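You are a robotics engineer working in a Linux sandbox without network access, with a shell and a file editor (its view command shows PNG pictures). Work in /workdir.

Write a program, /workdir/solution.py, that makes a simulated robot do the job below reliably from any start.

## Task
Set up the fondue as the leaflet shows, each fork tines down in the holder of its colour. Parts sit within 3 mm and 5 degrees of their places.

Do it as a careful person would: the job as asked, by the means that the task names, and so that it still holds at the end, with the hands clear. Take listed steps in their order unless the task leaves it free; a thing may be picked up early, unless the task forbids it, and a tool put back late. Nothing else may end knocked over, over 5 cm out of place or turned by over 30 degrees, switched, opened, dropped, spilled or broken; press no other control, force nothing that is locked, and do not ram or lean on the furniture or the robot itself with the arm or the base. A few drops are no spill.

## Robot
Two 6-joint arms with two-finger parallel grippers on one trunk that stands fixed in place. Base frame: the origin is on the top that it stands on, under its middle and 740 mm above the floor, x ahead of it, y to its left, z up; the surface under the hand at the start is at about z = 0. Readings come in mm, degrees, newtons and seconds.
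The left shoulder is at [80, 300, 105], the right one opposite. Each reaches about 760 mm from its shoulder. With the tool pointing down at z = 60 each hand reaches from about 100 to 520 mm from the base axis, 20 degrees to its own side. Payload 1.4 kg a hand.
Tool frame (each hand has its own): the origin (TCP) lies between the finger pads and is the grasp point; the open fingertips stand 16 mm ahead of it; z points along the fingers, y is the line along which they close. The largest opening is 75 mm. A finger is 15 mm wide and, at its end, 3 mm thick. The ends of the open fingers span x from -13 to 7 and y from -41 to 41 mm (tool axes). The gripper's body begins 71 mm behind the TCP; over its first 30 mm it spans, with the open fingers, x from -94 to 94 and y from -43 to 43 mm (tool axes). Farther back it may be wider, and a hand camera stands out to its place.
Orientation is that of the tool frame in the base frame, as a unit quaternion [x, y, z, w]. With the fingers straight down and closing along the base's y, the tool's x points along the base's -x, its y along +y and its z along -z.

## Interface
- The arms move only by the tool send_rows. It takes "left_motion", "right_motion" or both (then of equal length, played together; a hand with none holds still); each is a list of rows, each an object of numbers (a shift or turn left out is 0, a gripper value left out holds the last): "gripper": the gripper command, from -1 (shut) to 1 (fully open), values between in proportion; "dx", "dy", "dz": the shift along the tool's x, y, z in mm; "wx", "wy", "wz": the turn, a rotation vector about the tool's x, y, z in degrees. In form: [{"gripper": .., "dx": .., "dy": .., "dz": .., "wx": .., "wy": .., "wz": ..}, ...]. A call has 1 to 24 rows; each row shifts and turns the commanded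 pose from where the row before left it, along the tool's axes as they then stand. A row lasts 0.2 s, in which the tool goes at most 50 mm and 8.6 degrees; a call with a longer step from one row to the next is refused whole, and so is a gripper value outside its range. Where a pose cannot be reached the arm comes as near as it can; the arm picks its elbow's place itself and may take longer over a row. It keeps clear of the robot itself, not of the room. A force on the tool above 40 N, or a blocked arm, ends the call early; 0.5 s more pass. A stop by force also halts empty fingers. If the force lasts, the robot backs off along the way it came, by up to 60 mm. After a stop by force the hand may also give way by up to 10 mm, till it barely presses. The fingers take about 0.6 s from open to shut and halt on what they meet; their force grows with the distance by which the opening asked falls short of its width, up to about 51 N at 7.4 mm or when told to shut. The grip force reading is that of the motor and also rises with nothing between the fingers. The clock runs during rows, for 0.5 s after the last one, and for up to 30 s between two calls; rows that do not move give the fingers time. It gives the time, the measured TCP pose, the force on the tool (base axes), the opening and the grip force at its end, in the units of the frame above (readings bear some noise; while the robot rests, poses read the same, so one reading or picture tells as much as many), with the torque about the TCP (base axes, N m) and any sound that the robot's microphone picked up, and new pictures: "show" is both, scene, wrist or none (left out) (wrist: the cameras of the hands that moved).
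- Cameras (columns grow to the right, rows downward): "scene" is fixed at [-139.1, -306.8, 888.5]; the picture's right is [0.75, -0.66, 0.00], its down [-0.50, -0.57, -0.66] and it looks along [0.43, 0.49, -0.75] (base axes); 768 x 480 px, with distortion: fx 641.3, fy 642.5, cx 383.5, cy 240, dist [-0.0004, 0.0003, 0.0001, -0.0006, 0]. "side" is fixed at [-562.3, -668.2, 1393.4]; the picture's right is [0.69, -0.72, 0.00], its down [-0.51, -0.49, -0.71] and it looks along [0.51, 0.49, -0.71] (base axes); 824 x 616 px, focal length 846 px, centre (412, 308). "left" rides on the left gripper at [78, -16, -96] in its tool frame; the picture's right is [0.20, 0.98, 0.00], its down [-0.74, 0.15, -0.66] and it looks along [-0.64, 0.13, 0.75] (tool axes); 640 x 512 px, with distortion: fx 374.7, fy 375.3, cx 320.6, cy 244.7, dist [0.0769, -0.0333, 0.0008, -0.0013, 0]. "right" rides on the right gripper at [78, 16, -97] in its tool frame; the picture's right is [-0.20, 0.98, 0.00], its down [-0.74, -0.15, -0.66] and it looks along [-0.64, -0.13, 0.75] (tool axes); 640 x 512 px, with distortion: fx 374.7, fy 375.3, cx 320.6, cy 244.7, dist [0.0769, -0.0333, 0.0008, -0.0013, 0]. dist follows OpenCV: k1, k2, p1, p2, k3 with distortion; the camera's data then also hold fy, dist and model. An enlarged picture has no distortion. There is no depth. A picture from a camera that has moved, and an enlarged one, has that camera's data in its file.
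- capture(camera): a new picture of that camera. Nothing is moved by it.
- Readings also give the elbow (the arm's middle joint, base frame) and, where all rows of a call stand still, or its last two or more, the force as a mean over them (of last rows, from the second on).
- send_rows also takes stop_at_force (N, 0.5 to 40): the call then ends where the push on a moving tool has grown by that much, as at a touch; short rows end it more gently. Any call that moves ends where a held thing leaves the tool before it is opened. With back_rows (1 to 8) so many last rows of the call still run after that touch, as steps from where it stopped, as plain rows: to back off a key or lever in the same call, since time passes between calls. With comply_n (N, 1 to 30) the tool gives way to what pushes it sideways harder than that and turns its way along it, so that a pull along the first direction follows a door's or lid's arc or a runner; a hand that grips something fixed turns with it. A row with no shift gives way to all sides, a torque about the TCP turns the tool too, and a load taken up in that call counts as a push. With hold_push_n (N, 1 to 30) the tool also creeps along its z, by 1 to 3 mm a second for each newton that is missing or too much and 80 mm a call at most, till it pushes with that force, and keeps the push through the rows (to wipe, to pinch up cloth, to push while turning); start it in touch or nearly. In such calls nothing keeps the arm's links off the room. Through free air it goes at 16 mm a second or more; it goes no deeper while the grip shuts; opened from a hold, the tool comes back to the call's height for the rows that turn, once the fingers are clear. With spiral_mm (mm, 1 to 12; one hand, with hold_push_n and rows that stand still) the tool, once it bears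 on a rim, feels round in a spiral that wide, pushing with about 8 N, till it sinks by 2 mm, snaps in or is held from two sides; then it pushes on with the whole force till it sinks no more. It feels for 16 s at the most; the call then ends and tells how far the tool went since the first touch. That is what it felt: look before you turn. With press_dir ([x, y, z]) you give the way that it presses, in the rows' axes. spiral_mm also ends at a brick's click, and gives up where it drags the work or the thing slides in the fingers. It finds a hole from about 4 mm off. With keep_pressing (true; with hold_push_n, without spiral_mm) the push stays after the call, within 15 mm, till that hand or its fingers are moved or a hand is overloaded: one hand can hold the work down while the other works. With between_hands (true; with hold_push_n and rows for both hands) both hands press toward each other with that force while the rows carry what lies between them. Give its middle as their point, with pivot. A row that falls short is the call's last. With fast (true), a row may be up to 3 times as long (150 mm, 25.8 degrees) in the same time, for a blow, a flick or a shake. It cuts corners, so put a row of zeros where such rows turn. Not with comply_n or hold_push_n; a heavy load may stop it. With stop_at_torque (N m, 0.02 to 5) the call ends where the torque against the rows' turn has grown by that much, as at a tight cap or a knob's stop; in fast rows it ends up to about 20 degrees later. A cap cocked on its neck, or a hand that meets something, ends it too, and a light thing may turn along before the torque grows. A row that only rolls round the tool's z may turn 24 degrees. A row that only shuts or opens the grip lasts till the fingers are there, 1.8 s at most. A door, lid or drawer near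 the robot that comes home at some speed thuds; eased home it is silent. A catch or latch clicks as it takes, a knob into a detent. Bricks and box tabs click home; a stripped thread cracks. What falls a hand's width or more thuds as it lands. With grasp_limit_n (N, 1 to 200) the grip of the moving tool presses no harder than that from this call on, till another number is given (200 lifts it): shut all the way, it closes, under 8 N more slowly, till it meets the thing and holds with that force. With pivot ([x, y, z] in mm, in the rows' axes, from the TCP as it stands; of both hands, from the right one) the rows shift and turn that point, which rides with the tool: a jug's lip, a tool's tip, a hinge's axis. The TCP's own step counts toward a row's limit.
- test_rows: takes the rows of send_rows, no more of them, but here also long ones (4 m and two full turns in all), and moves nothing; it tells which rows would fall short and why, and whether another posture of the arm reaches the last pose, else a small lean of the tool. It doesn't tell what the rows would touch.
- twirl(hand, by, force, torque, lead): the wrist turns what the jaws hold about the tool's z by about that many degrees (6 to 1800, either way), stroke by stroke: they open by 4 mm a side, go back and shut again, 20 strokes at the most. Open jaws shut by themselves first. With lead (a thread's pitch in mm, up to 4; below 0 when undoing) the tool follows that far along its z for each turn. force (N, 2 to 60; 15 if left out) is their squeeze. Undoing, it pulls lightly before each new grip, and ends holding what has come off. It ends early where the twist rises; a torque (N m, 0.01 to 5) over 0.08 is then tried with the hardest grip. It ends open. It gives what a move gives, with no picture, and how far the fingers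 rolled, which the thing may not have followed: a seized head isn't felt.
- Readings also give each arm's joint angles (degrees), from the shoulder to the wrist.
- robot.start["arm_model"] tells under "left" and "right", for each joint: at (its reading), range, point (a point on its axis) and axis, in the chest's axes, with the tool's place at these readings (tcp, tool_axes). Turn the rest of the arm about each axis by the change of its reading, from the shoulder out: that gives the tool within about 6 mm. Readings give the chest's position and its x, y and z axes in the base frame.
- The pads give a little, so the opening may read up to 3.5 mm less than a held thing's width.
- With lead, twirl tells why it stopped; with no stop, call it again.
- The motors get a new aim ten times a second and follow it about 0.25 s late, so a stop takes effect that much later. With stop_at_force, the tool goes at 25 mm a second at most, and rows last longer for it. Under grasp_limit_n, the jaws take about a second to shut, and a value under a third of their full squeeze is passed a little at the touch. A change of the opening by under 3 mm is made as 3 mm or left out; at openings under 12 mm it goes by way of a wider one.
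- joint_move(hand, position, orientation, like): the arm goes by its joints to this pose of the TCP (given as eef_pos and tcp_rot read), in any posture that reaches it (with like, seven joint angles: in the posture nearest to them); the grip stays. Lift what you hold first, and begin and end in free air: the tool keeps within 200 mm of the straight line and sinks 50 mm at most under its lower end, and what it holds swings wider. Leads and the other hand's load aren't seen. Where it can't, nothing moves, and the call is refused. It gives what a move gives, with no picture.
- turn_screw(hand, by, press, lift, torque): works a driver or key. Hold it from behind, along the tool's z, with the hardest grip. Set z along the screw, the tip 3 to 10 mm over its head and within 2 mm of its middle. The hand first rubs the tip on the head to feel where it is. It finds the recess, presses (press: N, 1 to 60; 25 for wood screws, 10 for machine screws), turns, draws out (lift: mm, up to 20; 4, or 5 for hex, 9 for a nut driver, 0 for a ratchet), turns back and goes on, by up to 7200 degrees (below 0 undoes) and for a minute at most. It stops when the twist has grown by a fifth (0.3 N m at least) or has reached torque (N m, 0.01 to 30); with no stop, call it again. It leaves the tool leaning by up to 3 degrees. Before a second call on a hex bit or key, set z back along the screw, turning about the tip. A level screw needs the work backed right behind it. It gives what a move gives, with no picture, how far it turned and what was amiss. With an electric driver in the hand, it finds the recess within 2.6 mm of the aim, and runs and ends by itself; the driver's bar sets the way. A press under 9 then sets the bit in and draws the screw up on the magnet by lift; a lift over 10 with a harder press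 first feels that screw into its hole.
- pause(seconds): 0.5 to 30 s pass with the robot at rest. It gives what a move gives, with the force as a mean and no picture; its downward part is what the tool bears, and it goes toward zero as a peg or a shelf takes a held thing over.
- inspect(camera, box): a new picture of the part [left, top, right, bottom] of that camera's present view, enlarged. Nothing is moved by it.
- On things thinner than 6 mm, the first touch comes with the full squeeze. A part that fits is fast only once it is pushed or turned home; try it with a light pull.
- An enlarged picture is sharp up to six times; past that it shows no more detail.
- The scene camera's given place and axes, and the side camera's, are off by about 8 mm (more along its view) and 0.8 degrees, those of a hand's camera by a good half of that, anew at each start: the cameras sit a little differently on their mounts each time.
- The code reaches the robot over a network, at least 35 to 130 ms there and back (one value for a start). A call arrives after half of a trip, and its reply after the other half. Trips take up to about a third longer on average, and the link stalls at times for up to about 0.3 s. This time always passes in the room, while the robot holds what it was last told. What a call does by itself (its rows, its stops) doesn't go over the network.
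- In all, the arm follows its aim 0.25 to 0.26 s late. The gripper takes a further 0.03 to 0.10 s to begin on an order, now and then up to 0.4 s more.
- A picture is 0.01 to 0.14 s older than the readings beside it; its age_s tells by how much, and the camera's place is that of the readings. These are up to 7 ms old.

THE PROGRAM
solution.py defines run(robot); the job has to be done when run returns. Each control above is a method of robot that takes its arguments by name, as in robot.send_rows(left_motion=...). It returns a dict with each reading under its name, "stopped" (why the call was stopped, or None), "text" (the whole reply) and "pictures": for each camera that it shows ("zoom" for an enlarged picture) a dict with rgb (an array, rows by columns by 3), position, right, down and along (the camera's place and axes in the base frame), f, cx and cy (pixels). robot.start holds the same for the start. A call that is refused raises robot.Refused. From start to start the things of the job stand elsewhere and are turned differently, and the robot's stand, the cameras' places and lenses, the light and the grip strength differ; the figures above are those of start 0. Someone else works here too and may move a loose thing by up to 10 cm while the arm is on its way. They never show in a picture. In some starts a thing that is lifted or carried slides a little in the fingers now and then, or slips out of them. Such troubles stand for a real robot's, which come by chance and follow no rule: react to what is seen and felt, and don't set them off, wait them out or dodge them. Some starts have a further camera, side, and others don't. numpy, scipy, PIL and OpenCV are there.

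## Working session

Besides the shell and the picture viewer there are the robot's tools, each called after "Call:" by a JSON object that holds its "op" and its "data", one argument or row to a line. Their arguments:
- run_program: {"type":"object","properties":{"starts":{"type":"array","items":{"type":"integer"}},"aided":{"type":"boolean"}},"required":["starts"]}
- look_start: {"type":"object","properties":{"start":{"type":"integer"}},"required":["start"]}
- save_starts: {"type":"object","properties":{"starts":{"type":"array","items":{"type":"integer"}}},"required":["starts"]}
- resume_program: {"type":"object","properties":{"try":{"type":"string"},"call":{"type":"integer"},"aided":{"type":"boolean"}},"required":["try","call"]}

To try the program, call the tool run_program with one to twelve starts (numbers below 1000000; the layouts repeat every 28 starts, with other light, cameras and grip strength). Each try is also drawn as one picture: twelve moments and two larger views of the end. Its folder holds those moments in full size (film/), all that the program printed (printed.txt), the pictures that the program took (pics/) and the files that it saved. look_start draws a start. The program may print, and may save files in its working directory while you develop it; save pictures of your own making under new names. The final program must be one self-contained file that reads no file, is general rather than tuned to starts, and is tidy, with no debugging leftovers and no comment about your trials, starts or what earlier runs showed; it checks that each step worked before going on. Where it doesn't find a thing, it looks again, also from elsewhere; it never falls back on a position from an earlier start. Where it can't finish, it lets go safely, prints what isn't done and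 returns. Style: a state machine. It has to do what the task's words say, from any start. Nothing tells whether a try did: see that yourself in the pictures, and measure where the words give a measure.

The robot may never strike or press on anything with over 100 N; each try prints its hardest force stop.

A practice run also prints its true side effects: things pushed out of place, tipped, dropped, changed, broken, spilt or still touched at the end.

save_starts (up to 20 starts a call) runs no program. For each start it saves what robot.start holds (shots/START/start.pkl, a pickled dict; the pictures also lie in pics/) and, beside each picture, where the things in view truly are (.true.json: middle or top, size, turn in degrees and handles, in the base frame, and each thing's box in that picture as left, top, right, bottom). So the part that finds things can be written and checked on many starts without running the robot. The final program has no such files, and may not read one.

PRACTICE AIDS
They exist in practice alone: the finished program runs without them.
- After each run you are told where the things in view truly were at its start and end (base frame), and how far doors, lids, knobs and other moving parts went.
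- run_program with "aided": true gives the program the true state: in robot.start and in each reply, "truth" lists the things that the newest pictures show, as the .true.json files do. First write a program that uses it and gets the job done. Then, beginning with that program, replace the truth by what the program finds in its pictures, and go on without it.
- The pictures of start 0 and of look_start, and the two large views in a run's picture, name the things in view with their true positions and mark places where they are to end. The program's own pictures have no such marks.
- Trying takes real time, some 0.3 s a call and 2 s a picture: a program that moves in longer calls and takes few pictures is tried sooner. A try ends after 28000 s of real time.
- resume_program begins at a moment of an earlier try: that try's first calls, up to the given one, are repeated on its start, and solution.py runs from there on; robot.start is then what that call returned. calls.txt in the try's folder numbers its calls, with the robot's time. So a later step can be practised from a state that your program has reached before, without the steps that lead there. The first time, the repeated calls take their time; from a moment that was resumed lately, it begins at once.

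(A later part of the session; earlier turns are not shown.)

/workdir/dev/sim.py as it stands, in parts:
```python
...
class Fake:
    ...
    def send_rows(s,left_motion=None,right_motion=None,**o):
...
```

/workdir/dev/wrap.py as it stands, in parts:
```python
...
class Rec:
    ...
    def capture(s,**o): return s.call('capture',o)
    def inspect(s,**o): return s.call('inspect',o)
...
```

View /workdir/view/a.png

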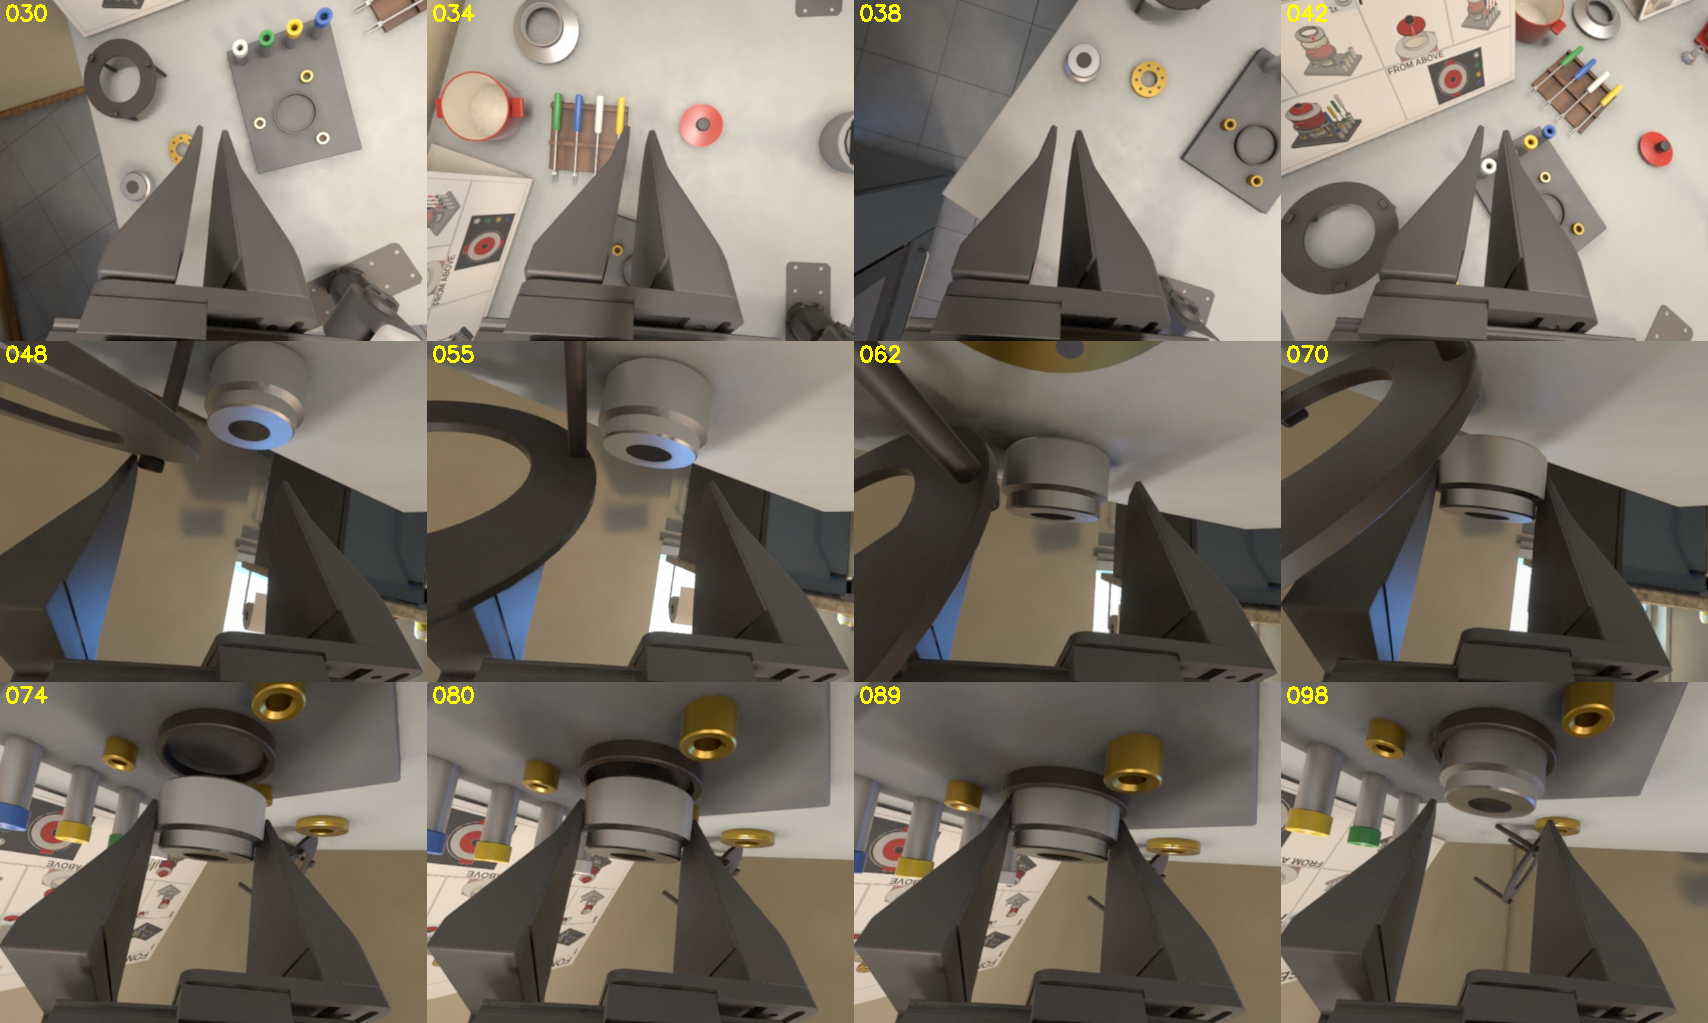

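```bash
cd /workdir
cat > solution.py <<'E'
def run(robot):
    s=robot.start
    print({k:s[k] for k in s if k.startswith('left_') or k in('time_s','stopped')})
    r=robot.capture(camera='scene')
    for t in r.get('truth') or []:
        if t['name'] in('pot stand','fondue burner'): print(t['name'],t['centre'],t['tilt'],t['yaw'])
    r=robot.capture(camera='left')
    for t in r.get('truth') or []:
        if t['name'] in('pot stand','fondue burner'): print(t['name'],t['centre'],t['tilt'],t['yaw'])
E
cat dev/src/f_arm.py
```

```text
# ---------------------------------------------------------------- the arms

UPPER_ARM, FOREARM, FOREARM_BEND, WRIST_LINK, HAND_LENGTH, HAND_OFFSET = 264.0, 245.0, 60.0, 74.0, 166.6, 44.0
LOWEST, HIGHEST = np.array([-140, -88, 29, -88, -88, -118]), np.array([140, 118, 175, 88, 88, 118])
JOINT_AXES = (2, 1, 1, 1, 0, 2)
LINK_WEIGHTS = ((0, (0, 0, 0)), (14, (0, 0, 132)), (10, (-55, 0, 122)), (4.7, (0, 0, 50)), (4, (0, 0, 40)), (8, (4, 0, 72)))
FULL_GAP = 75.0


def link_poses(q):
    """Poses of the six links and of the tool against the arm's foot."""
    q, T, poses = np.asarray(q), np.eye(4), []
    steps = (0, 0, 0), (20, 0, 0), (0, 0, UPPER_ARM), (-FOREARM_BEND, 0, FOREARM), (0, 0, WRIST_LINK), (0, 0, 0)
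    for i, (step, axis) in enumerate(zip(steps, JOINT_AXES)):
        T = T @ at(*step) @ about(axis, q[..., i])
        poses.append(T)
    return [*poses, T @ at(HAND_OFFSET, 0, HAND_LENGTH)]


def joint_angles(T):
    """The joint angles for tool poses against the arm's foot; the elbow's is 0 where they are out of reach."""
    wrist = (T @ at(-HAND_OFFSET, 0, -HAND_LENGTH))[..., :3, 3]
    swing = bearing(wrist)
    R = rz(-swing) @ T
    yaw = -np.arcsin(np.clip(R[..., 1, 2], -1, 1)) / RAD
    pitch = wrap(np.arctan2(R[..., 0, 2], R[..., 2, 2]) / RAD - 150) + 150
    roll = bearing((rx(-yaw) @ ry(-pitch) @ R)[..., 0])
    out = norm(wrist[..., :2]) - 20 - WRIST_LINK * np.sin(pitch * RAD)
    rise = wrist[..., 2] - WRIST_LINK * np.cos(pitch * RAD)
    forearm = np.hypot(FOREARM, FOREARM_BEND)
    fold = (out ** 2 + rise ** 2 - UPPER_ARM ** 2 - forearm ** 2) / (2 * UPPER_ARM * forearm)
    bend = np.arccos(np.clip(fold, -1, 1))
    shoulder = (np.arctan2(out, rise) - np.arctan2(forearm * np.sin(bend), UPPER_ARM + forearm * np.cos(bend))) / RAD
    elbow = (bend + np.arctan2(FOREARM_BEND, FOREARM)) / RAD * (np.abs(fold) < 0.98)
    return np.stack([swing, shoulder, elbow, pitch - shoulder - elbow, yaw, roll], -1)


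class Tool(Frame):
    """Where a hand truly is. Each joint differs from its reading by an offset, a bend under load, backlash and play."""

    OFFSET, BEND, LASH, PLAY, LOAD = (slice(i, min(i + 6, 25)) for i in range(0, 25, 6))
    PLAY_SIGMAS = np.array([0.06, 0.05, 0.05, 0.08, 0.08, 0.08])
    SIGMAS = np.r_[1.2, 1.2, 1.5, 2.2, 2.2, 2.2, 0, 0.04, 0.05, 0.25, 0.6, 0, [0.04] * 6, PLAY_SIGMAS, 0]

    def __init__(self, foot, read):
        super().__init__(parent=foot)
        self.values = np.zeros(25)
        self.values[self.BEND], self.values[self.LASH] = (0, 0.03, 0.04, 0.4, 1.2, 0), (-0.11, -0.01, 0, -0.02, -0.07, -0.03)
        self.read, self.heading, self.load_place = read, np.zeros(6), np.zeros(3)
        self.correct(0)

    def torques(self, q):
        """Gravity's torques on the joints (N m): from the arm itself, and from each newton of a load."""
        poses = link_poses(q)
        origins, axes = (np.array([T[:3, k] for T, k in zip(poses, columns)]) for columns in ([3] * 6, JOINT_AXES))
        places = np.array([carry(T, place) for T, (_, place) in zip(poses, LINK_WEIGHTS)] + [carry(poses[6], self.load_place)])
        each = (np.cross(places[:, None] - origins, -UP) * axes).sum(2) / 1000
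        return np.array([weight for weight, _ in LINK_WEIGHTS]) @ np.tril(each[:6]), each[6]

    def errors(self, q):
        own, load = self.torques(q)
        v = self.values
        return v[self.OFFSET] + v[self.BEND] * (own + v[self.LOAD] * load) + v[self.LASH] * self.heading + v[self.PLAY]

    def correct(self, step):
        self.values += step
        self.q = self.read + self.errors(self.read)
        self.poses = link_poses(self.q)
        self.T = self.poses[6]

    def slopes(self):
        J = np.array([np.r_[np.cross(T[:3, k], self.T[:3, 3] - T[:3, 3]) * RAD, T[:3, k]] for T, k in zip(self.poses, JOINT_AXES)]).T
        own, load = self.torques(self.read)
        return np.c_[J, J * (own + self.values[self.LOAD] * load), J * self.heading, J, J @ (self.values[self.BEND] * load)]

    def follow(self, read, belief):
        moved, self.read = read - self.read, read
        self.heading = np.clip(self.heading + moved / 0.1, -1, 1)
        keep = np.exp(-np.sqrt(norm(moved) / 10))
        self.values[self.PLAY] *= keep
        belief.loosen(self.slots[self.PLAY], self.PLAY_SIGMAS * np.sqrt(1 - keep ** 2), keep)
        self.correct(0)

    def bear(self, weight, place, belief):
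        self.values[self.LOAD], self.load_place = weight, place
        belief.loosen(self.slots[self.LOAD], [weight / 2], 0)
        self.correct(0)


def row(step):
    return dict(zip(("dx", "dy", "dz", "wx", "wy", "wz"), np.r_[step[:3, 3], turn_of(step[:3, :3])].tolist()))


class Stopped(Exception):
    """A move has ended short of its goal."""


class Arm:
    GIVE = np.array([0, 0.28, 0.28, 7, 7, 7])           # degrees by which the motors give way for each N m of a load
    STICK = np.array([0.5, 0.5, 0.7, 1.1, 1.1, 1.1])    # degrees by which friction may hold the joints off their command
    MOST_TRIM = np.array([10, 10, 10, 3, 3, 3])
    MOST_LAG = 40                                       # mm by which the tool may stay behind its command

    def __init__(self, robot, belief, name, team):
        self.robot, self.belief, self.name, self.team = robot, belief, name, team
        self.side = 1 if name == "left" else -1
        self.drawn_foot, self.parked = at(60, 300 * self.side, 104.8), np.array([10 * self.side, -25, 85, 75, 0, 0])
        self.foot = belief.add(Frame(self.drawn_foot), (2, 2, 4, 0.7, 0.9, 0.2))
        self.command = self.read_pose(robot.start)
        self.tool = belief.add(Tool(self.foot, joint_angles(inv(self.drawn_foot) @ self.command)), Tool.SIGMAS)
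        self.lens = robot.start["pictures"][name]
        self.camera = belief.add(Frame(inv(self.command) @ camera_pose(self.lens), self.tool), (4, 3, 5.5, 0.35, 0.35, 0.35))
        self.body = PALM, camera_housing(self.side)
        self.body_skin = np.vstack([shape.skin(3, 0.2) for shape in self.body])
        self.held, self.grip, self.weight, self.trim = None, None, 0.0, np.zeros(6)
        self.stirred = self.dazzled = False
        self.note(robot.start)

    def read_pose(self, reply):
        return pose(Rotation.from_quat(reply[self.name + "_tcp_rot"]).as_matrix(), reply[self.name + "_eef_pos"])

    def note(self, reply):
        self.tool.follow(joint_angles(inv(self.drawn_foot) @ self.read_pose(reply)), self.belief)
        self.gap, self.push = reply[self.name + "_finger_gap"], reply[self.name + "_force"][2]

    def calm(self):
        """Lets the arms come to rest."""
        if any(arm.stirred for arm in self.team):
            reply = self.robot.pause(seconds=0.5)
            for arm in self.team:
                arm.note(reply)
                arm.stirred = False

    def picture(self, part=None):
        if part:
            return self.robot.inspect(camera=self.name, box=part)["pictures"]["zoom"]
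        return self.robot.capture(camera=self.name)["pictures"][self.name]

    def distrust(self, share):
        """Opens the calibration to correction again, by a share of the first doubt about it."""
        self.belief.loosen(self.tool.slots[Tool.OFFSET], share * Tool.SIGMAS[Tool.OFFSET])

    def parts(self, q=None, gap=None):
        """The fingers, the hand's body and the links, as they stand now or at other joint angles."""
        poses = self.tool.poses if q is None else link_poses(q)
        return [Frame(poses[6], self.foot, fingers(round(gap or self.gap, 1)), 1.0),
                *[Frame(poses[6], self.foot, shape, 2.0) for shape in self.body],
                *[Frame(T, self.foot, shape, berth=20) for T, shape in zip(poses, LINKS)]]

    def angles(self, poses):
        return joint_angles(inv(self.foot.world) @ poses)

    def leeway(self, q):
        """Degrees to the nearest joint limit."""
        read = q - self.tool.errors(self.tool.read)
        return np.minimum(read - LOWEST, HIGHEST - read).min(-1)

    def bear(self, thing):
        """Reckons from now on with the weight of this thing in the hand, or with none."""
        self.weight = thing.weight if thing else 0.0
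        self.tool.bear(self.weight, carry(thing.T, thing.shape.middle) if thing else np.zeros(3), self.belief)

    def sag(self, read):
        return self.GIVE * self.weight * self.tool.torques(read)[1]

    def commanded(self):
        return joint_angles(inv(self.drawn_foot) @ self.command)

    def rebase(self):
        """The robot may shift its command unasked; in free air it can't lie far from where the arm has come to rest."""
        lag = self.tool.read - self.sag(self.tool.read) - self.commanded()
        self.command = self.drawn_foot @ link_poses(self.commanded() + lag - lag.clip(-self.STICK, self.STICK))[6]

    def send(self, path, gap=None, **options):
        """Moves through these true joint angles, one row each."""
        if self.leeway(np.array(path)).min() < -10:
            raise Stopped(f"the way leaves the {self.name} arm's reach")
        reads = [q - self.tool.errors(q - self.tool.errors(q)) for q in path]
        self.play(self.drawn_foot @ link_poses([read - self.sag(read) for read in reads])[6], gap, **options)

    def play(self, commands, gap=None, **options):
        grip = {} if gap is None else {"gripper": float(np.clip(2 * gap / FULL_GAP - 1, -1, 1))}
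        for first in range(0, len(commands), 24):
            batch = commands[first:first + 24]
            rows = [row(inv(a) @ b) | grip for a, b in chain([self.command, *batch])]
            reply = self.robot.send_rows(**{self.name + "_motion": rows}, **options)
            self.command, self.stirred = batch[-1], True
            for arm in self.team:
                arm.note(reply)
            if reply["stopped"]:
                self.command, self.trim = self.read_pose(reply), np.zeros(6)
                raise Stopped(reply["stopped"])
            if norm(link_poses(self.aimed())[6][:3, 3] - self.tool.T[:3, 3]) > self.MOST_LAG:
                self.rebase()
                raise Stopped(f"the {self.name} arm does not follow")

    def rest(self, rows, gap=None):
        self.play([self.command] * rows, gap)

    def aimed(self):
        """The true joint angles that the present command asks for."""
        read = self.commanded() + self.sag(self.commanded())
        return read + self.tool.errors(read)

    def swing(self, stops, speed=1.0, gap=None, **options):
        """Moves the joints evenly to each of these true angles in turn, easing in and out."""
        path, start = [], self.aimed()
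        for stop in stops:
            for count in itertools.count(1):
                shares = np.arange(count + 1) / count
                leg = start + np.outer(0.3 * shares + 0.35 * (1 - np.cos(np.pi * shares)), stop - start)
                T = link_poses(leg)[6]
                steps = inv(T[:-1]) @ T[1:]
                if norm(steps[:, :3, 3]).max() < 44 * speed and norm(turn_of(steps[:, :3, :3])).max() < 8 * speed:
                    break
            path, start = [*path, *leg[1:]], stop
        self.trim = np.zeros(6)
        self.send(path, gap, **options)
        self.rebase()

    def slide(self, goal, pace=6.0, **options):
        """Moves the tool straight to a true pose, by so many mm in each row."""
        start = self.foot.world @ link_poses(self.aimed())[6]
        way = change(start, changed(goal, self.trim))
        count = int(max(norm(way[:3]) / pace, norm(way[3:]) / min(pace / 2, 6))) + 1
        self.send(self.angles(np.array([changed(start, way * (i + 1) / count) for i in range(count)])), **options)

    def draw_off(self, shift):
        """Moves the tool straight into free air."""
        self.slide(at(*shift) @ self.tool.world)
        self.rebase()

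    def approach(self, goal, point, gains=0.7, **options):
        """Slides to a true pose, trims the next command by what a point that rides with the tool falls short, and gives that."""
        self.slide(goal, **options)
        error = change(self.tool.world @ at(*point), goal @ at(*point))
        step = lever(-goal[:3, :3] @ point) @ (error * gains * (1, 1, 1, 0.7, 0.7, 0.7))
        self.trim = np.clip(self.trim + step, -self.MOST_TRIM, self.MOST_TRIM)
        return error

    def bring(self, goal, gains=0.7, **options):
        """Approaches the pose in which the held thing is at a goal."""
        return self.approach(goal @ inv(self.held.T), self.held.T[:3, 3], gains, **options)

    def settle(self, goal, point, within, tries=4, most_push=np.inf, **options):
        """Approaches a pose till the point is within so many mm of its place, or the tool is pushed up by over so many N."""
        for _ in range(tries):
            trim, error = self.trim, self.approach(goal, point, **options)
            if self.push > most_push or norm(error[:3]) < within and norm(error[3:]) < 0.5 + within:
                self.trim = trim
                break
```

Call:
{"op": "resume_program", "data": {
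  "try": "037_start446",
  "call": 37,
  "aided": true
}}

```text
start 446: the program ran to its end; ended at 63 s after 2 calls; force stops 0; side effects: fd stand is still touched; picture: runs/038_start446/film.png
truly, at the start (base frame, mm): fondue slate middle [366.0, 216.0, 34.0], turned -17.0 degrees; blue fondue fork middle [453.0, -2.0, 15.0], turned -4.0 degrees; yellow fondue fork middle [381.0, 3.0, 15.0], turned -4.0 degrees; green fondue fork middle [489.0, -5.0, 15.0], turned -4.0 degrees; white fondue fork middle [417.0, 0.0, 15.0], turned -4.0 degrees; fondue burner middle [386.0, 521.0, 16.0], turned 20.0 degrees; flame ring middle [396.0, 413.0, 6.0], turned 66.0 degrees; pot stand middle [537.0, 427.0, 36.0], turned -70.0 degrees; fondue pot middle [598.0, -54.0, 28.0], turned -89.0 degrees; splash guard middle [504.0, -191.0, 12.0], turned -94.0 degrees; fondue lid middle [240.0, -29.0, 15.0], turned -137.0 degrees; new cone middle [288.0, -286.0, 17.0], turned -90.0 degrees; crank nut middle [236.0, -406.0, 125.0], turned -90.0 degrees; bridge bar middle [236.0, -406.0, 93.0], turned -90.0 degrees; leaflet middle [448.0, -496.0, 133.0], turned -110.0 degrees; coffee mill middle [236.0, -406.0, 63.0], turned -90.0 degrees
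truly, at the end (base frame, mm): fondue slate middle [366.0, 216.0, 34.0], turned -17.0 degrees; blue fondue fork middle [453.0, -2.0, 15.0], turned -4.0 degrees; yellow fondue fork middle [381.0, 3.0, 15.0], turned -4.0 degrees; green fondue fork middle [489.0, -5.0, 15.0], turned -4.0 degrees; white fondue fork middle [417.0, 0.0, 15.0], turned -4.0 degrees; fondue burner middle [386.0, 521.0, 16.0], turned 20.0 degrees; flame ring middle [396.0, 413.0, 6.0], turned 66.0 degrees; pot stand middle [473.0, 471.0, 41.0], turned -69.0 degrees; fondue pot middle [598.0, -54.0, 28.0], turned -89.0 degrees; splash guard middle [504.0, -191.0, 12.0], turned -94.0 degrees; fondue lid middle [240.0, -29.0, 15.0], turned -137.0 degrees; crank nut middle [236.0, -406.0, 125.0], turned -90.0 degrees; mill crank middle [196.0, -406.0, 121.0], turned -180.0 degrees; bridge bar middle [236.0, -406.0, 93.0], turned -90.0 degrees; coffee mill middle [236.0, -406.0, 63.0], turned -90.0 degrees; new cone middle [288.0, -286.0, 17.0], turned -90.0 degrees
{'stopped': None, 'time_s': 62.4, 'left_eef_pos': [395.7, 506.6, 76.2], 'left_tcp_rot': [-0.642, 0.683, 0.241, 0.252], 'left_force': [0.1, -0.1, 4.4], 'left_torque': [-0.07, -0.23, -0.07], 'left_finger_gap': 75.1, 'left_gripper_force': 0.1, 'left_joint angles': [-21.5, 14.7, 0.0, 102.8, 42.8, 126.5, 58.3], 'left_elbow': [141.0, 332.1, 360.0]}
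fondue burner [386.0, 521.0, 16.0] 0 20.0
pot stand [473.0, 471.0, 41.0] 11 -69.0
fondue burner [386.0, 521.0, 16.0] 0 20.0
pot stand [473.0, 471.0, 41.0] 12 -69.0
```

Call:
{"op": "resume_program", "data": {
  "try": "037_start446",
  "call": 75,
  "aided": true
}}

```text
start 446: the program ran to its end; ended at 100 s after 2 calls; force stops 0; side effects: fd slate is still touched; fd burner is still touched; picture: runs/039_start446/film.png
truly, at the start (base frame, mm): fondue slate middle [366.0, 216.0, 34.0], turned -17.0 degrees; blue fondue fork middle [453.0, -2.0, 15.0], turned -4.0 degrees; yellow fondue fork middle [381.0, 3.0, 15.0], turned -4.0 degrees; green fondue fork middle [489.0, -5.0, 15.0], turned -4.0 degrees; white fondue fork middle [417.0, 0.0, 15.0], turned -4.0 degrees; fondue burner middle [386.0, 521.0, 16.0], turned 20.0 degrees; flame ring middle [396.0, 413.0, 6.0], turned 66.0 degrees; pot stand middle [537.0, 427.0, 36.0], turned -70.0 degrees; fondue pot middle [598.0, -54.0, 28.0], turned -89.0 degrees; splash guard middle [504.0, -191.0, 12.0], turned -94.0 degrees; fondue lid middle [240.0, -29.0, 15.0], turned -137.0 degrees; new cone middle [288.0, -286.0, 17.0], turned -90.0 degrees; crank nut middle [236.0, -406.0, 125.0], turned -90.0 degrees; bridge bar middle [236.0, -406.0, 93.0], turned -90.0 degrees; leaflet middle [448.0, -496.0, 133.0], turned -110.0 degrees; coffee mill middle [236.0, -406.0, 63.0], turned -90.0 degrees
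truly, at the end (base frame, mm): fondue slate middle [366.0, 216.0, 34.0], turned -17.0 degrees; blue fondue fork middle [453.0, -2.0, 15.0], turned -4.0 degrees; yellow fondue fork middle [381.0, 3.0, 15.0], turned -4.0 degrees; green fondue fork middle [489.0, -5.0, 15.0], turned -4.0 degrees; white fondue fork middle [417.0, 0.0, 15.0], turned -4.0 degrees; fondue burner middle [342.0, 225.0, 31.0], turned -44.0 degrees; flame ring middle [396.0, 413.0, 6.0], turned 66.0 degrees; pot stand middle [481.0, 442.0, 44.0], turned 26.0 degrees; fondue pot middle [598.0, -54.0, 28.0], turned -89.0 degrees; splash guard middle [504.0, -191.0, 12.0], turned -94.0 degrees; fondue lid middle [240.0, -29.0, 15.0], turned -137.0 degrees; crank nut middle [236.0, -406.0, 125.0], turned -90.0 degrees; mill crank middle [196.0, -406.0, 121.0], turned -180.0 degrees; bridge bar middle [236.0, -406.0, 93.0], turned -90.0 degrees; fork rest middle [436.0, -8.0, 6.0], turned -94.0 degrees; coffee mill middle [236.0, -406.0, 63.0], turned -90.0 degrees
{'stopped': None, 'time_s': 100.3, 'left_eef_pos': [332.7, 218.9, 38.9], 'left_tcp_rot': [-0.171, 0.921, 0.112, 0.332], 'left_force': [-6.8, 4.2, 11.5], 'left_torque': [-0.4, -0.17, -0.17], 'left_finger_gap': 54.9, 'left_gripper_force': 54.3, 'left_joint angles': [30.6, -7.7, 0.0, 136.2, 28.0, 124.6, 44.3], 'left_elbow': [47.0, 308.1, 367.0]}
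fondue burner [342.0, 225.0, 31.0] 1 -44.0
pot stand [481.0, 442.0, 44.0] 63 26.0
fondue burner [342.0, 225.0, 31.0] 1 -44.0
pot stand [481.0, 442.0, 44.0] 63 26.0
```

```bash
cd /workdir; cat > solution.py <<'E'
import numpy as np
def run(robot):
    s=robot.start
    robot.inspect(camera='scene',box=[290,170,460,300])
    try: robot.inspect(camera='side',box=[300,200,500,350])
    except Exception as e: print(e)
    robot.capture(camera='left')
    for g in (0.5,0.55,0.6,0.7,0.8):
        r=robot.send_rows(left_motion=[{'gripper':g}]*3)
        print(g,{k:r[k] for k in ('left_eef_pos','left_force','left_torque','left_finger_gap','left_gripper_force','stopped')})
    robot.capture(camera='left')
    robot.inspect(camera='scene',box=[290,170,460,300])
E
```

```text
(no output)
```

Call:
{"op": "resume_program", "data": {
  "try": "037_start446",
  "call": 75
}}

```text
start 446: the program ran to its end; ended at 106 s after 10 calls; force stops 1, the hardest at 40 N; side effects: fd slate is still touched; picture: runs/040_start446/film.png
truly, at the start (base frame, mm): fondue slate middle [366.0, 216.0, 34.0], turned -17.0 degrees; blue fondue fork middle [453.0, -2.0, 15.0], turned -4.0 degrees; yellow fondue fork middle [381.0, 3.0, 15.0], turned -4.0 degrees; green fondue fork middle [489.0, -5.0, 15.0], turned -4.0 degrees; white fondue fork middle [417.0, 0.0, 15.0], turned -4.0 degrees; fondue burner middle [386.0, 521.0, 16.0], turned 20.0 degrees; flame ring middle [396.0, 413.0, 6.0], turned 66.0 degrees; pot stand middle [537.0, 427.0, 36.0], turned -70.0 degrees; fondue pot middle [598.0, -54.0, 28.0], turned -89.0 degrees; splash guard middle [504.0, -191.0, 12.0], turned -94.0 degrees; fondue lid middle [240.0, -29.0, 15.0], turned -137.0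 degrees; new cone middle [288.0, -286.0, 17.0], turned -90.0 degrees; crank nut middle [236.0, -406.0, 125.0], turned -90.0 degrees; bridge bar middle [236.0, -406.0, 93.0], turned -90.0 degrees; leaflet middle [448.0, -496.0, 133.0], turned -110.0 degrees; coffee mill middle [236.0, -406.0, 63.0], turned -90.0 degrees
truly, at the end (base frame, mm): fondue slate middle [366.0, 216.0, 34.0], turned -17.0 degrees; blue fondue fork middle [453.0, -2.0, 15.0], turned -4.0 degrees; yellow fondue fork middle [381.0, 3.0, 15.0], turned -4.0 degrees; green fondue fork middle [489.0, -5.0, 15.0], turned -4.0 degrees; white fondue fork middle [417.0, 0.0, 15.0], turned -4.0 degrees; fondue burner middle [343.0, 225.0, 30.0], turned -45.0 degrees; flame ring middle [396.0, 413.0, 6.0], turned 66.0 degrees; pot stand middle [481.0, 442.0, 44.0], turned 26.0 degrees; fondue pot middle [598.0, -54.0, 28.0], turned -89.0 degrees; splash guard middle [504.0, -191.0, 12.0], turned -94.0 degrees; fondue lid middle [240.0, -29.0, 15.0], turned -137.0 degrees; crank nut middle [236.0, -406.0, 125.0], turned -90.0 degrees; mill crank middle [196.0, -406.0, 121.0], turned -180.0 degrees; bridge bar middle [236.0, -406.0, 93.0], turned -90.0 degrees; fork rest middle [436.0, -8.0, 6.0], turned -94.0 degrees; coffee mill middle [236.0, -406.0, 63.0], turned -90.0 degrees
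0.5 {'left_eef_pos': [331.2, 222.7, 40.8], 'left_force': [-6.4, 3.8, 3.6], 'left_torque': [-0.23, -0.15, -0.11], 'left_finger_gap': 64.6, 'left_gripper_force': 0.0, 'stopped': 'stopped in row 1 (left hand): the force on the tool passed its limit at 40 N (the readings are from after the stop); the commanded pose is now the measured one'}
0.55 {'left_eef_pos': [333.1, 220.6, 40.9], 'left_force': [-1.4, 0.6, 1.8], 'left_torque': [0.05, -0.03, 0.05], 'left_finger_gap': 58.7, 'left_gripper_force': 0.0, 'stopped': None}
0.6 {'left_eef_pos': [333.1, 220.6, 40.8], 'left_force': [-1.2, 0.8, 1.0], 'left_torque': [0.04, -0.06, 0.02], 'left_finger_gap': 58.7, 'left_gripper_force': 0.0, 'stopped': None}
0.7 {'left_eef_pos': [333.3, 220.9, 40.8], 'left_force': [-2.7, 2.3, 0.1], 'left_torque': [0.04, -0.04, -0.01], 'left_finger_gap': 63.5, 'left_gripper_force': 0.1, 'stopped': None}
0.8 {'left_eef_pos': [332.9, 221.0, 40.4], 'left_force': [1.8, -1.4, 0.4], 'left_torque': [0.07, -0.01, 0.1], 'left_finger_gap': 67.7, 'left_gripper_force': 0.2, 'stopped': None}
```

```bash
cd /workdir/runs/040_start446; cp ../037_start444/solution.py /workdir/solution.py; ls pics | grep png; python - <<'E'
import cv2,numpy as np,glob
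fs=[f for f in sorted(glob.glob('pics/*.png')) if '/000' not in f]
ims=[]
for f in fs:
    im=cv2.imread(f); im=(255*(im/255.)**0.6).astype('uint8'); im=cv2.resize(im,(560,440)); cv2.putText(im,f[5:],(5,20),0,.7,(0,255,255),2); ims.append(im)
while len(ims)%3: ims.append(ims[0]*0)
cv2.imwrite('/workdir/view/a.png',np.vstack([np.hstack(ims[i:i+3]) for i in range(0,len(ims),3)]))
E
```

```text
095_zoom.png
096_zoom.png
097_left.png
104_left.png
105_zoom.png
```

View /workdir/view/a.png

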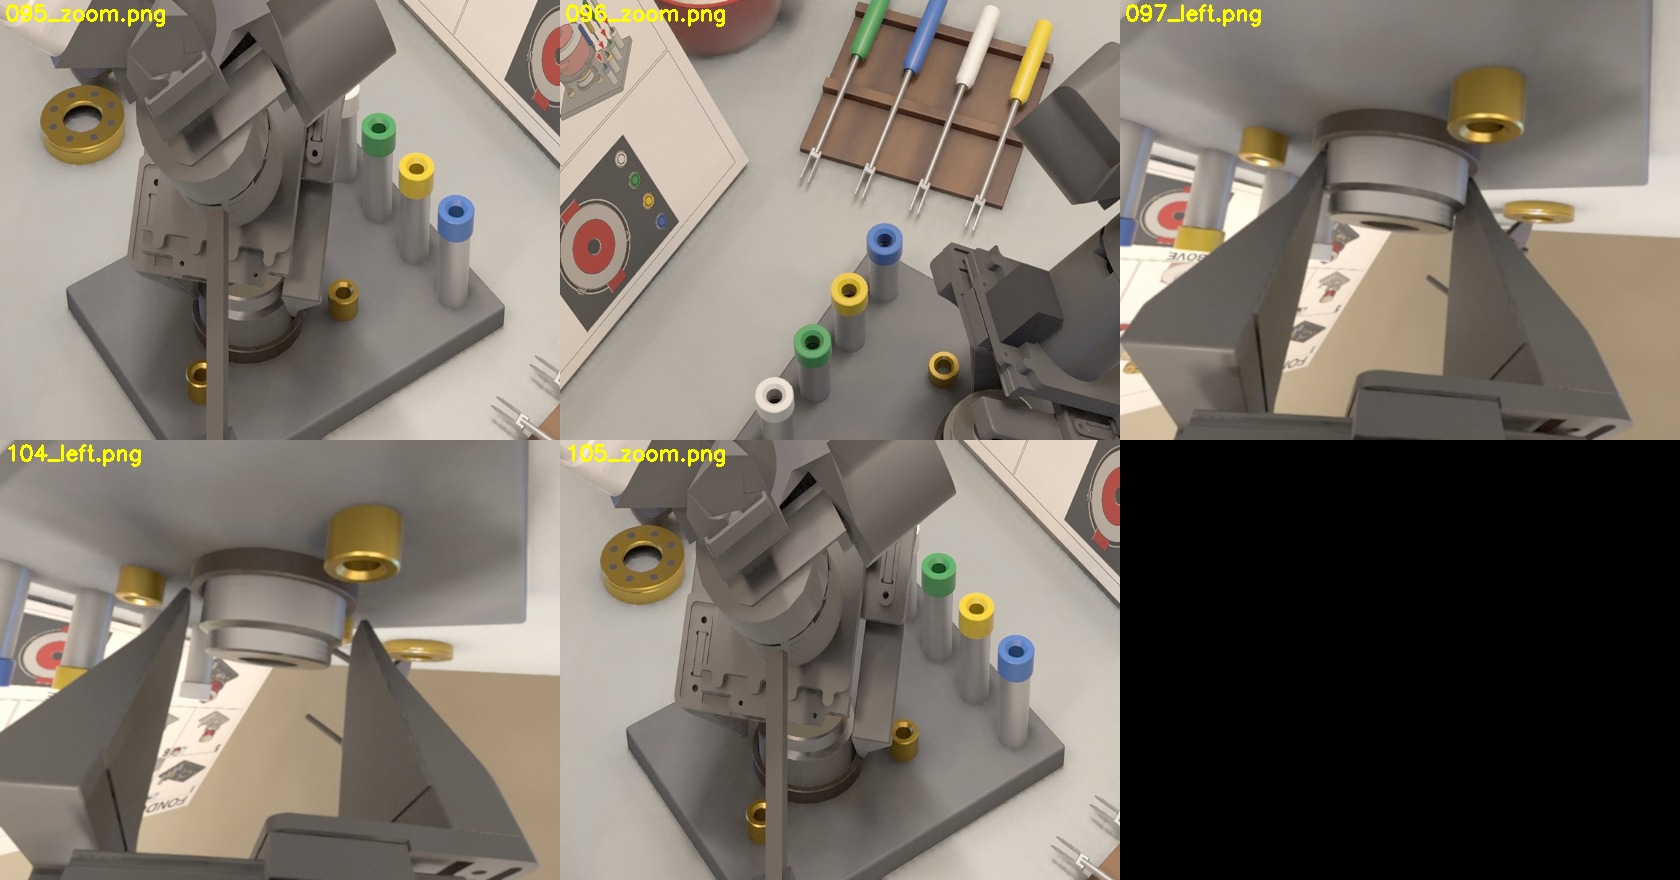

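```bash
cd /workdir/dev/src; cat g_things.py; grep -n "def fingers" -A32 b_shapes.py
```

```text
# ---------------------------------------------------------------- the things, their seats and the ways to hold them

# A grip is the tool's pose in the thing's frame. The fingers come and go along out, and overlap the thing by depth.
Grip = collections.namedtuple("Grip", "pose out depth width opening cost kind")
ROUND = 15          # the steps in which turns about a thing's own axis are tried
TURNS = np.arange(0, 360, ROUND)


def pinch(floor, tilt, contact=0):
    """The tool over a pinch along y: its fingertips reach down to floor and are centred so far above that."""
    return at(-contact * np.tan((21 - tilt) * RAD), 0, floor + 6 * abs(np.sin(tilt * RAD))) @ ry(180 - tilt) @ at(-1, 0, -16)


def upright_grips(shape, width, opening, floor, contact=0, offset=0, lean=0):
    """Grips from above, across the thing's middle or else on its wall, which lies offset from that and may lean."""
    return [Grip(rz(yaw) @ at(0, side * offset, floor) @ rx(-side * lean) @ pinch(0, tilt, contact), UP,
                 shape.high[2] - floor, width, opening, 0.06 * abs(tilt - 12) * (2 if offset else 1), "top")
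            for tilt in range(-10, 51, 10) for side in ((1, -1) if offset else (1,)) for yaw in TURNS]


def fork_grips(*higher):
    """Grips across a lying fork's handle (whose y points up), at its foot or so much higher, and along the handle from its end."""
    across = [Grip(up(104 + rise) @ rz(spin) @ rx(-90) @ rz(flip) @ pinch(-4.5, tilt), np.array([0, 1, 0]), 11, 12, 28,
                   0.04 * (abs(tilt) + abs(spin) + rise), "offer" if flip * (tilt - 10) < 0 and not rise else "across")
              for rise in (0, *higher) for flip in (90, -90) for tilt in (-15, 0, 15, 30) for spin in (-20, -10, 0, 10, 20)]
    along = [Grip(rz(yaw) @ pinch(122, tilt), UP, 35, 12, 34, 0.3 * (tilt - 12), "take") for tilt in (12, 16, 20, 26) for yaw in TURNS]
    return across + along


class Thing(Frame):
    """A part of the set. It looks the same again after a turn by period about its own axis."""

    on_table = resting = np.eye(4)                      # its poses on the bare table and in its seat
    lying = [on_table]                                  # the poses in which it may be found
    sure = 0.6                                          # mm; the doubt that is borne about it against its support
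    near = 4.0                                          # mm; how near to its place it has to stand before the fingers open
    creep = 0.0                                         # mm by which a soft wrist pushes it away from the arm in seating it
    allowed, limit = 0.8, 1.25                          # the share of the tolerances that it may seem to use, at first and at most
    FOUND = np.array([30, 30, 0.3, 0.2, 0.2, 20])       # the doubt about a pose that comes from a search
    FALLEN = np.array([30, 30, 12, 8, 8, 20])

    def __init__(self, name, shape, period, weight=0.0, grips=(), support=None, offset=None, depth=0.0):
        """Its seat lies at offset on its support, and it sinks into that by depth."""
        super().__init__(shape=shape)
        self.name, self.period, self.weight, self.grips = name, period, weight, grips
        self.support, self.offset, self.depth = support, offset, depth
        self.known, self.missing, self.fallen, self.placed = False, True, False, False
        self.origin, self.ferried = None, 0         # where it was last picked up, and how often it was set down on the way
        self.tried = []                             # the tool's poses in the grips that have failed on it
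        self.table_turns = np.arange(0, period, 4) if period > ROUND else np.zeros(1)

    @property
    def place(self):
        """Where it belongs on the slate."""
        return self.support.place + self.offset if self.support else np.zeros(3)

    def suits_ground(self, view, table, fit):
        """Whether a fit is borne out by what lies round it; all but slender things have edges enough to do without."""
        return True

    def fall(self):
        self.placed, self.missing, self.fallen = False, True, True

    def correct(self, step):
        if self.period == ROUND:
            axis = self.T[:3, 2]
            step = np.r_[step[:3], step[3:] - axis * (axis @ step[3:])]
        super().correct(step)


class Fork(Thing):
    on_table = up(6) @ rx(88) @ up(-120)
    lying = [up(17) @ rx(87) @ up(-120), on_table]      # the first is on the forks' rest
    resting = at(0, 2, 0) @ rx(-1.5)        # it leans least if its tines stand at the side to which it leans
    sure, allowed = 1.1, 0.94
    SPINE, BERTH = np.outer(np.arange(55, 160, 11), UP), 10     # the axis above a holder, and the mm that hands keep from it
    FOUND = np.array([30, 30, 4, 1.5, 1.5, 20])
    PATCHES = [np.linspace((x, 0, low), (x, 0, high), 6)        # the handle, then what lies beside, before and behind it
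               for x, low, high in ((0, 103, 151), (-10, 103, 151), (10, 103, 151), (-5, 55, 85), (5, 55, 85), (0, 165, 185))]

    def __init__(self, colour, slate):
        super().__init__(colour + " fork", fork_shape(colour), ROUND, 0.2, fork_grips(), slate, None, HOLDER_TOP - HOLDER_FLOOR)
        self.table_turns = np.arange(0, 360, 4)

    def suits_ground(self, view, table, fit):
        """Seen well from above, a handle differs from all round it, as a leaflet's margin does not; it lies low where the table is bare."""
        T, eye = fit.placed.world, view.world[:3, 3]
        facing = T @ rz(bearing(carry(inv(T), eye)) - 90)
        handle, *around = (view.colours(carry(facing, patch), fit.others) for patch in self.PATCHES)
        if len(handle) < 3 or unit(eye - carry(T, self.shape.middle))[2] < 0.45:
            return False
        ground = has_colour(np.vstack(around), table, "table")
        bare, low = not view.dazzled and ground.sum() > 0.8 * len(ground), carry(fit.thing.world, 120 * UP)[2] < 11
        return bare == low and all(norm(np.log(np.median(patch, 0) / np.median(handle, 0))) > 0.13 for patch in around if len(patch) >= 3)

    def fall(self):
        super().fall()
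        self.grips = fork_grips(20, 40)

    def correct(self, step):
        super().correct(step)
        if self.parent is None:
            self.face(UP)

    def face(self, direction):
        """Turns the frame about the fork's axis till its y is nearest to a direction in the parent's axes."""
        self.T = self.T @ rz(bearing(direction @ self.T[:3, :3]) - 90)


def fondue_set():
    """The slate, the stack in the leaflet's order, and the forks."""
    slate = Thing("slate", SLATE, 360)
    burner = Thing("burner", BURNER, ROUND, 1.5, upright_grips(BURNER, 56, 75, 9), slate, (SEAT, 0, SLATE_TOP), 6)
    ring = Thing("flame ring", FLAME_RING, 45, 0.5, upright_grips(FLAME_RING, 56, 75, 2.5), burner, (0, 0, 22.9), 8)
    stand = Thing("stand", STAND, 120, 2.8, upright_grips(STAND, 26, 46, 52, 10, 49), slate, (SEAT, 0, SLATE_TOP), 12)
    pot = Thing("pot", POT, 180, 4, upright_grips(POT, 5, 26, 36, 19, 49.9, 6.4), stand, (0, 0, 64), 7)
    guard = Thing("splash guard", GUARD, ROUND, 1.3, upright_grips(GUARD, 68, 75, 17), pot, (0, 0, 49), 7)
    lid = Thing("lid", LID, ROUND, 0.7, upright_grips(LID, 22, 44, 14), guard, (0, 0, 18.7), 6)
    pot.near, lid.near = 1.1, 1.5           # these two have play in their seats
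    pot.creep, pot.allowed, pot.limit = 0.6, 0.6, 0.92
    return slate, [burner, ring, stand, pot, guard, lid], [Fork(colour, slate) for colour in COLOURS]
99:def fingers(gap):
100-    hulls, lines = [], []
101-    for side in (1, -1):
102-        def spots(*points):
103-            return np.array([(x, side * (gap / 2 + y), z) for x, y, z in points])
104-        hulls += [spots(*[(x, y, 16) for x in (7, -5) for y in (0, 2.5)], (7, 0, -11), (7, 7.3, -11), (-29, 0, -11), (-29, 4, -11)),
105-                  spots((7, 0, -11), (7, 7.3, -11), (-29, 0, -11), (-29, 4, -11), (-50, 1, -35), (-50, 9, -35),
106-                        *[(x, y, z) for x in (7, -72) for y, z in ((2, -48), (23.5, -50), (2, -66), (23.5, -66))])]
107-        lines += [spots((7, 2.58, 15), (7, 6.8, -8.6)), spots((7, 8.1, -13.2), (6.8, 23.6, -50)), spots((6.5, 0.5, 16), (6.5, 2, 16))]
108-        if gap > 60:
109-            lines += [spots((-5.8, -0.4, 14), (-41.4, 1.6, -25)), spots((5, 0, 16), (-3, 0, 16))]
110-    return Shape(hulls=hulls, lines=lines)
111-
112-
113-def camera_housing(side):
114-    return Shape(hulls=[box((55, -16 * side - 24, -135), (104, -16 * side + 24, -80)), box((0, -30, -150), (60, 30, -105))])
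115-
116-
117-PALM = Shape(hulls=[box((-94, -43, -100), (7, 43, -66)), box((-94, -55, -66), (-70, 55, -48))])
118-LINKS = [Shape([(0, 0, 0, 50, -105, 45)]), Shape([(0, 0, 0, 45, -35, 300)]), Shape([(-50, 0, 0, 48, -35, 70), (-60, 0, 0, 38, 70, 280)]),
119-         Shape([(0, 0, 0, 48, -35, 105)]), Shape([(0, 0, 0, 40, -30, 70)])]
120-MAST = Shape([(0, 0, 0, 50, 0, 80), (0, 0, 0, 30, 80, 900)])
```

```bash
cd /workdir/dev/src; cat e_find.py; grep -n "^BURNER\|^STAND\|^FLAME_RING\|^SLATE \|^POT " -A3 b_shapes.py; cat ../fallen.py
```

```text
# ---------------------------------------------------------------- finding a thing anywhere on the table

# Each colour's ranges of brightness, of red over green and of green over blue, as logarithms against the table's own.
TINTS = {"dark": ((-9, -0.35), (-0.2, 0.22), (-0.2, 0.22)), "plain": ((-9, 9), (-0.2, 0.22), (-0.25, 0.25)),
         "white": ((0.08, 9), (-0.15, 0.15), (-0.15, 0.15)), "cream": ((-0.6, 9), (0, 0.22), (0.02, 0.32)),
         "red": ((-9, 9), (0.25, 9), (-0.15, 0.4)), "brass": ((-9, 9), (0, 0.5), (0.35, 9)),
         "yellow": ((-0.45, 9), (-0.15, 0.35), (0.4, 9)), "green": ((-9, 9), (-9, -0.25), (0.15, 9)),
         "blue": ((-9, 9), (-9, 0), (-9, -0.28)), "table": ((-0.42, 0.22), (-0.1, 0.1), (-0.13, 0.13))}
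TABLE_STEP, TABLE_SIZE = 20.0, (34, 62)
TABLE = np.column_stack(grid(*map(np.arange, TABLE_SIZE), [0])) * TABLE_STEP + (40, -440, 0)
CELL = 3.0


def has_colour(values, table, colour):
    if colour == "painted":
        return np.any([has_colour(values, table, each) for each in COLOURS], 0)
    if colour.startswith("not "):
        return ~has_colour(values, table, colour[4:])
    ratios = (values / table) ** 2
    tint = np.log(np.stack([ratios.mean(-1), ratios[..., 0] / ratios[..., 1], ratios[..., 1] / ratios[..., 2]], -1))
    low, high = np.transpose(TINTS[colour])
    return ((tint > low) & (tint < high)).all(-1)


def looks_right(view, table, fit):
    """Whether a fit has edges enough to speak for itself, or else each visible group of marks has its colour; the first has to show."""
    if fit.count > (80 if view.dazzled else 200) and fit.share > 0.85:
        return True
    groups = [has_colour(view.colours(carry(fit.placed.world, points), fit.others), table, colour)
              for colour, points in fit.thing.shape.marks]
    return len(groups[0]) >= 3 and all(group.mean() >= 0.5 for group in groups if len(group) >= 3)


def likely_poses(view, table, thing, lying, others, count=3):
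    """The shifts and turns of a lying pose with which a thing best matches a view's colours and the run of its edges."""
    eye = view.world[:3, 3]
    spots = TABLE[view.sees(TABLE) & (norm(TABLE - eye) < 1.9 * view.f[0])]
    if len(spots) < 4:
        return []
    turns = rz(thing.table_turns) @ lying
    above = carry(inv(lying), 1000 * UP)
    edges, tangents, _ = thing.shape.edges(above, thing.shape.radius / 7)
    shown = ~thing.shape.hides(edges, above, -0.25) & (np.abs(tangents @ unit(above)) < 0.2)
    edges, tangents = carry(turns, edges[shown]), tangents[shown] @ turns[:, :3, :3].swapaxes(1, 2)
    margin = int(norm(edges[0, :, :2]).max() / CELL) + 6
    xs, ys = (np.arange(low - margin * CELL, high + (margin + 1) * CELL, CELL) for low, high in zip(spots.min(0), spots.max(0)[:2]))
    level = int(np.clip(np.log2(CELL * view.f[0] / np.median(norm(spots - eye))), 0, 2))

    @functools.cache
    def layer(z):
        """The picture laid flat at a height, and where it shows that height."""
        points = np.stack(np.broadcast_arrays(xs[:, None], ys, z), -1)
        few = points[1::3, 1::3]
        seen = view.sees(few.reshape(-1, 3), others).reshape(few.shape[:2]).astype(np.float32)
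        return view.sample(view.project(points)[0], level), cv2.resize(seen, (len(ys), len(xs)))

    colours = np.zeros((len(turns), len(xs) - 2 * margin, len(ys) - 2 * margin), np.float32)
    for colour, points in thing.shape.marks:
        points = carry(turns, points)
        values, seen = layer(round(points[0, :, 2].mean()))
        match = cv2.dilate(has_colour(values, table, colour).astype(np.float32), np.ones((3, 3))) * seen + 0.45 * (1 - seen)
        match /= points.shape[1] * len(thing.shape.marks)
        for total, cells in zip(colours, np.rint(points[..., :2] / CELL).astype(int) + margin):
            for i, j in cells:
                total += match[i:i + total.shape[0], j:j + total.shape[1]]
    kept = np.flatnonzero(colours > 0.55)
    kept = kept[np.argsort(-colours.flat[kept])[:50000]]
    k, i, j = np.unravel_index(kept, colours.shape)
    score = colours.flat[kept]

    heights = 4 * np.rint(edges[0, :, 2] / 4)
    cells = np.rint(edges[..., :2] / CELL).astype(int) + margin
    for z in np.unique(heights) if len(kept) else ():
        values, seen = layer(z)
        slope = cv2.Sobel(values, -1, 0, 1) + 1j * cv2.Sobel(values, -1, 1, 0)
        grain = seen * (slope ** 2).sum(2) / ((np.abs(slope) ** 2).sum(2) + 60 ** 2)
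        for n in np.flatnonzero(heights == z):
            across = (tangents[:, n, 1] + 1j * tangents[:, n, 0]) ** 2
            score += (grain[i + cells[k, n, 0], j + cells[k, n, 1]] * across[k]).real / len(heights)

    poses, found = at(xs[i + margin], ys[j + margin], 0) @ turns[k], []
    while len(score) and score.max() > 0.98 and len(found) < count:
        found.append(poses[score.argmax()])
        score[(norm(poses[:, :2, 3] - found[-1][:2, 3]) < 15) & (angle_between(poses[:, :3, 0], found[-1][:3, 0]) < 90)] = 0
    return found
27:SLATE = Shape(
28-    tubes=[(SEAT, 0, 29.5, 32.5, SLATE_TOP, 18.8), *[(x, y, 0, 8.4, SLATE_TOP, SOCKET_TOP) for x, y in SOCKETS],
29-           *[(x, y, 0, r, z, HOLDER_TOP) for x, y in HOLDERS for r, z in ((8.9, SLATE_TOP), (10.3, 56.7))]],
30-    hulls=[box((-104.5, -79.5, 0.7), (104.5, 79.5, 12.8))],
--
41:BURNER = Shape(
42-    tubes=[(0, 0, 0, 27.7, 1, 22), (0, 0, 0, 24.5, 22, 31), (0, 0, 0, 23.5, 31, 32)],
43-    rings=[(0, 0, 27.7, 0.9), (0, 0, 28, 21.9), (0, 0, 24.5, 24), (0, 0, 24.5, 31), (0, 0, 23.5, 32), (0, 0, 11.9, 32.1)],
44-    walls=[wall(0, 0, 28, 2, 22)],
--
47:FLAME_RING = Shape(
48-    tubes=[(0, 0, 13.5, 27.6, 8, 10.8), (0, 0, 25, 27.8, 0.3, 9)],
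49-    rings=[(0, 0, 28, 0), (0, 0, 27.8, 10.8), (0, 0, 13.4, 10.8), *[(x, y, 2.5, 10.9) for x, y, _ in circle(21, 0, 8)]],
50-    walls=[wall(0, 0, 27.9, 0, 9)],
--
53:STAND = Shape(
54-    tubes=[(0, 0, 36, 61.7, 59.6, 63.7), *[(x, y, 0, 3.6, 0.9, 60) for x, y in LEGS]],
55-    hulls=[box((50.5, -5.5, 63.7), (59, 5.5, 70), rz(a)) for a in LEG_ANGLES],
56-    rings=[*[(0, 0, r, z) for r in (36, 61.7) for z in (59.5, 63.7)], *[(x, y, 3.4, 0.8) for x, y in LEGS]],
--
60:POT = Shape(
61-    tubes=[*[(0, 0, 45.1 + 0.107 * (z + 7), 47.2 + 0.107 * z, max(z, 1), min(z + 7, 55.7)) for z in range(0, 56, 7)],
62-           (0, 0, 0, 45, 1, 4)],
63-    hulls=[box((-14.4, 51, 42), (14.4, 69.2, 46.6), rz(a)) for a in (0, 180)],
"""Practice only: takes the set as built but for the white fork, which has fallen."""
import wrap as W
from wrap import *
class Ex(Dev):
    def wake(s):
        for a in s.arms[::-1]:
            Log.w('q',a.aimed()); a.swing([a.parked.astype(float)],0.5)
        return super().wake()
    wake.__name__='wake'
    def survey(s):
        s.slate.T=at(340,247,0)@rz(81); s.slate.known=True; s.slate.missing=False; s.belief.loosen(s.slate.slots,np.array([5,5,.3,.2,.2,1.]),0)
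        for f,h in zip(s.forks,HOLDERS): f.offset=(*h,HOLDER_FLOOR)
        for t in [*s.stack,*s.forks]:
            t.parent=s.slate; t.T=at(*t.place); t.known=t.placed=True; t.missing=False
            s.belief.loosen(t.slots,np.array([2,2,.5,2.5,2.5,2] if t in s.forks else [.7,.7,.3,.3,.3,2]),0)
        s.mislay(s.forks[3])
        s.explore(lambda spots:np.exp(-(norm(spots-(340,200,0))/200)**2),4)
        return s.choose
    survey.__name__='survey'
    def review(s): return s.finish
class Fresh:
    def __init__(s,robot):
        s.r=robot; s.start=dict(robot.pause(seconds=0.5)); s.start['pictures']={n:robot.capture(camera=n)['pictures'][n] for n in('left','right')}
    def __getattr__(s,k): return getattr(s.r,k)
def run(robot): W.run(Fresh(robot),Ex)
```

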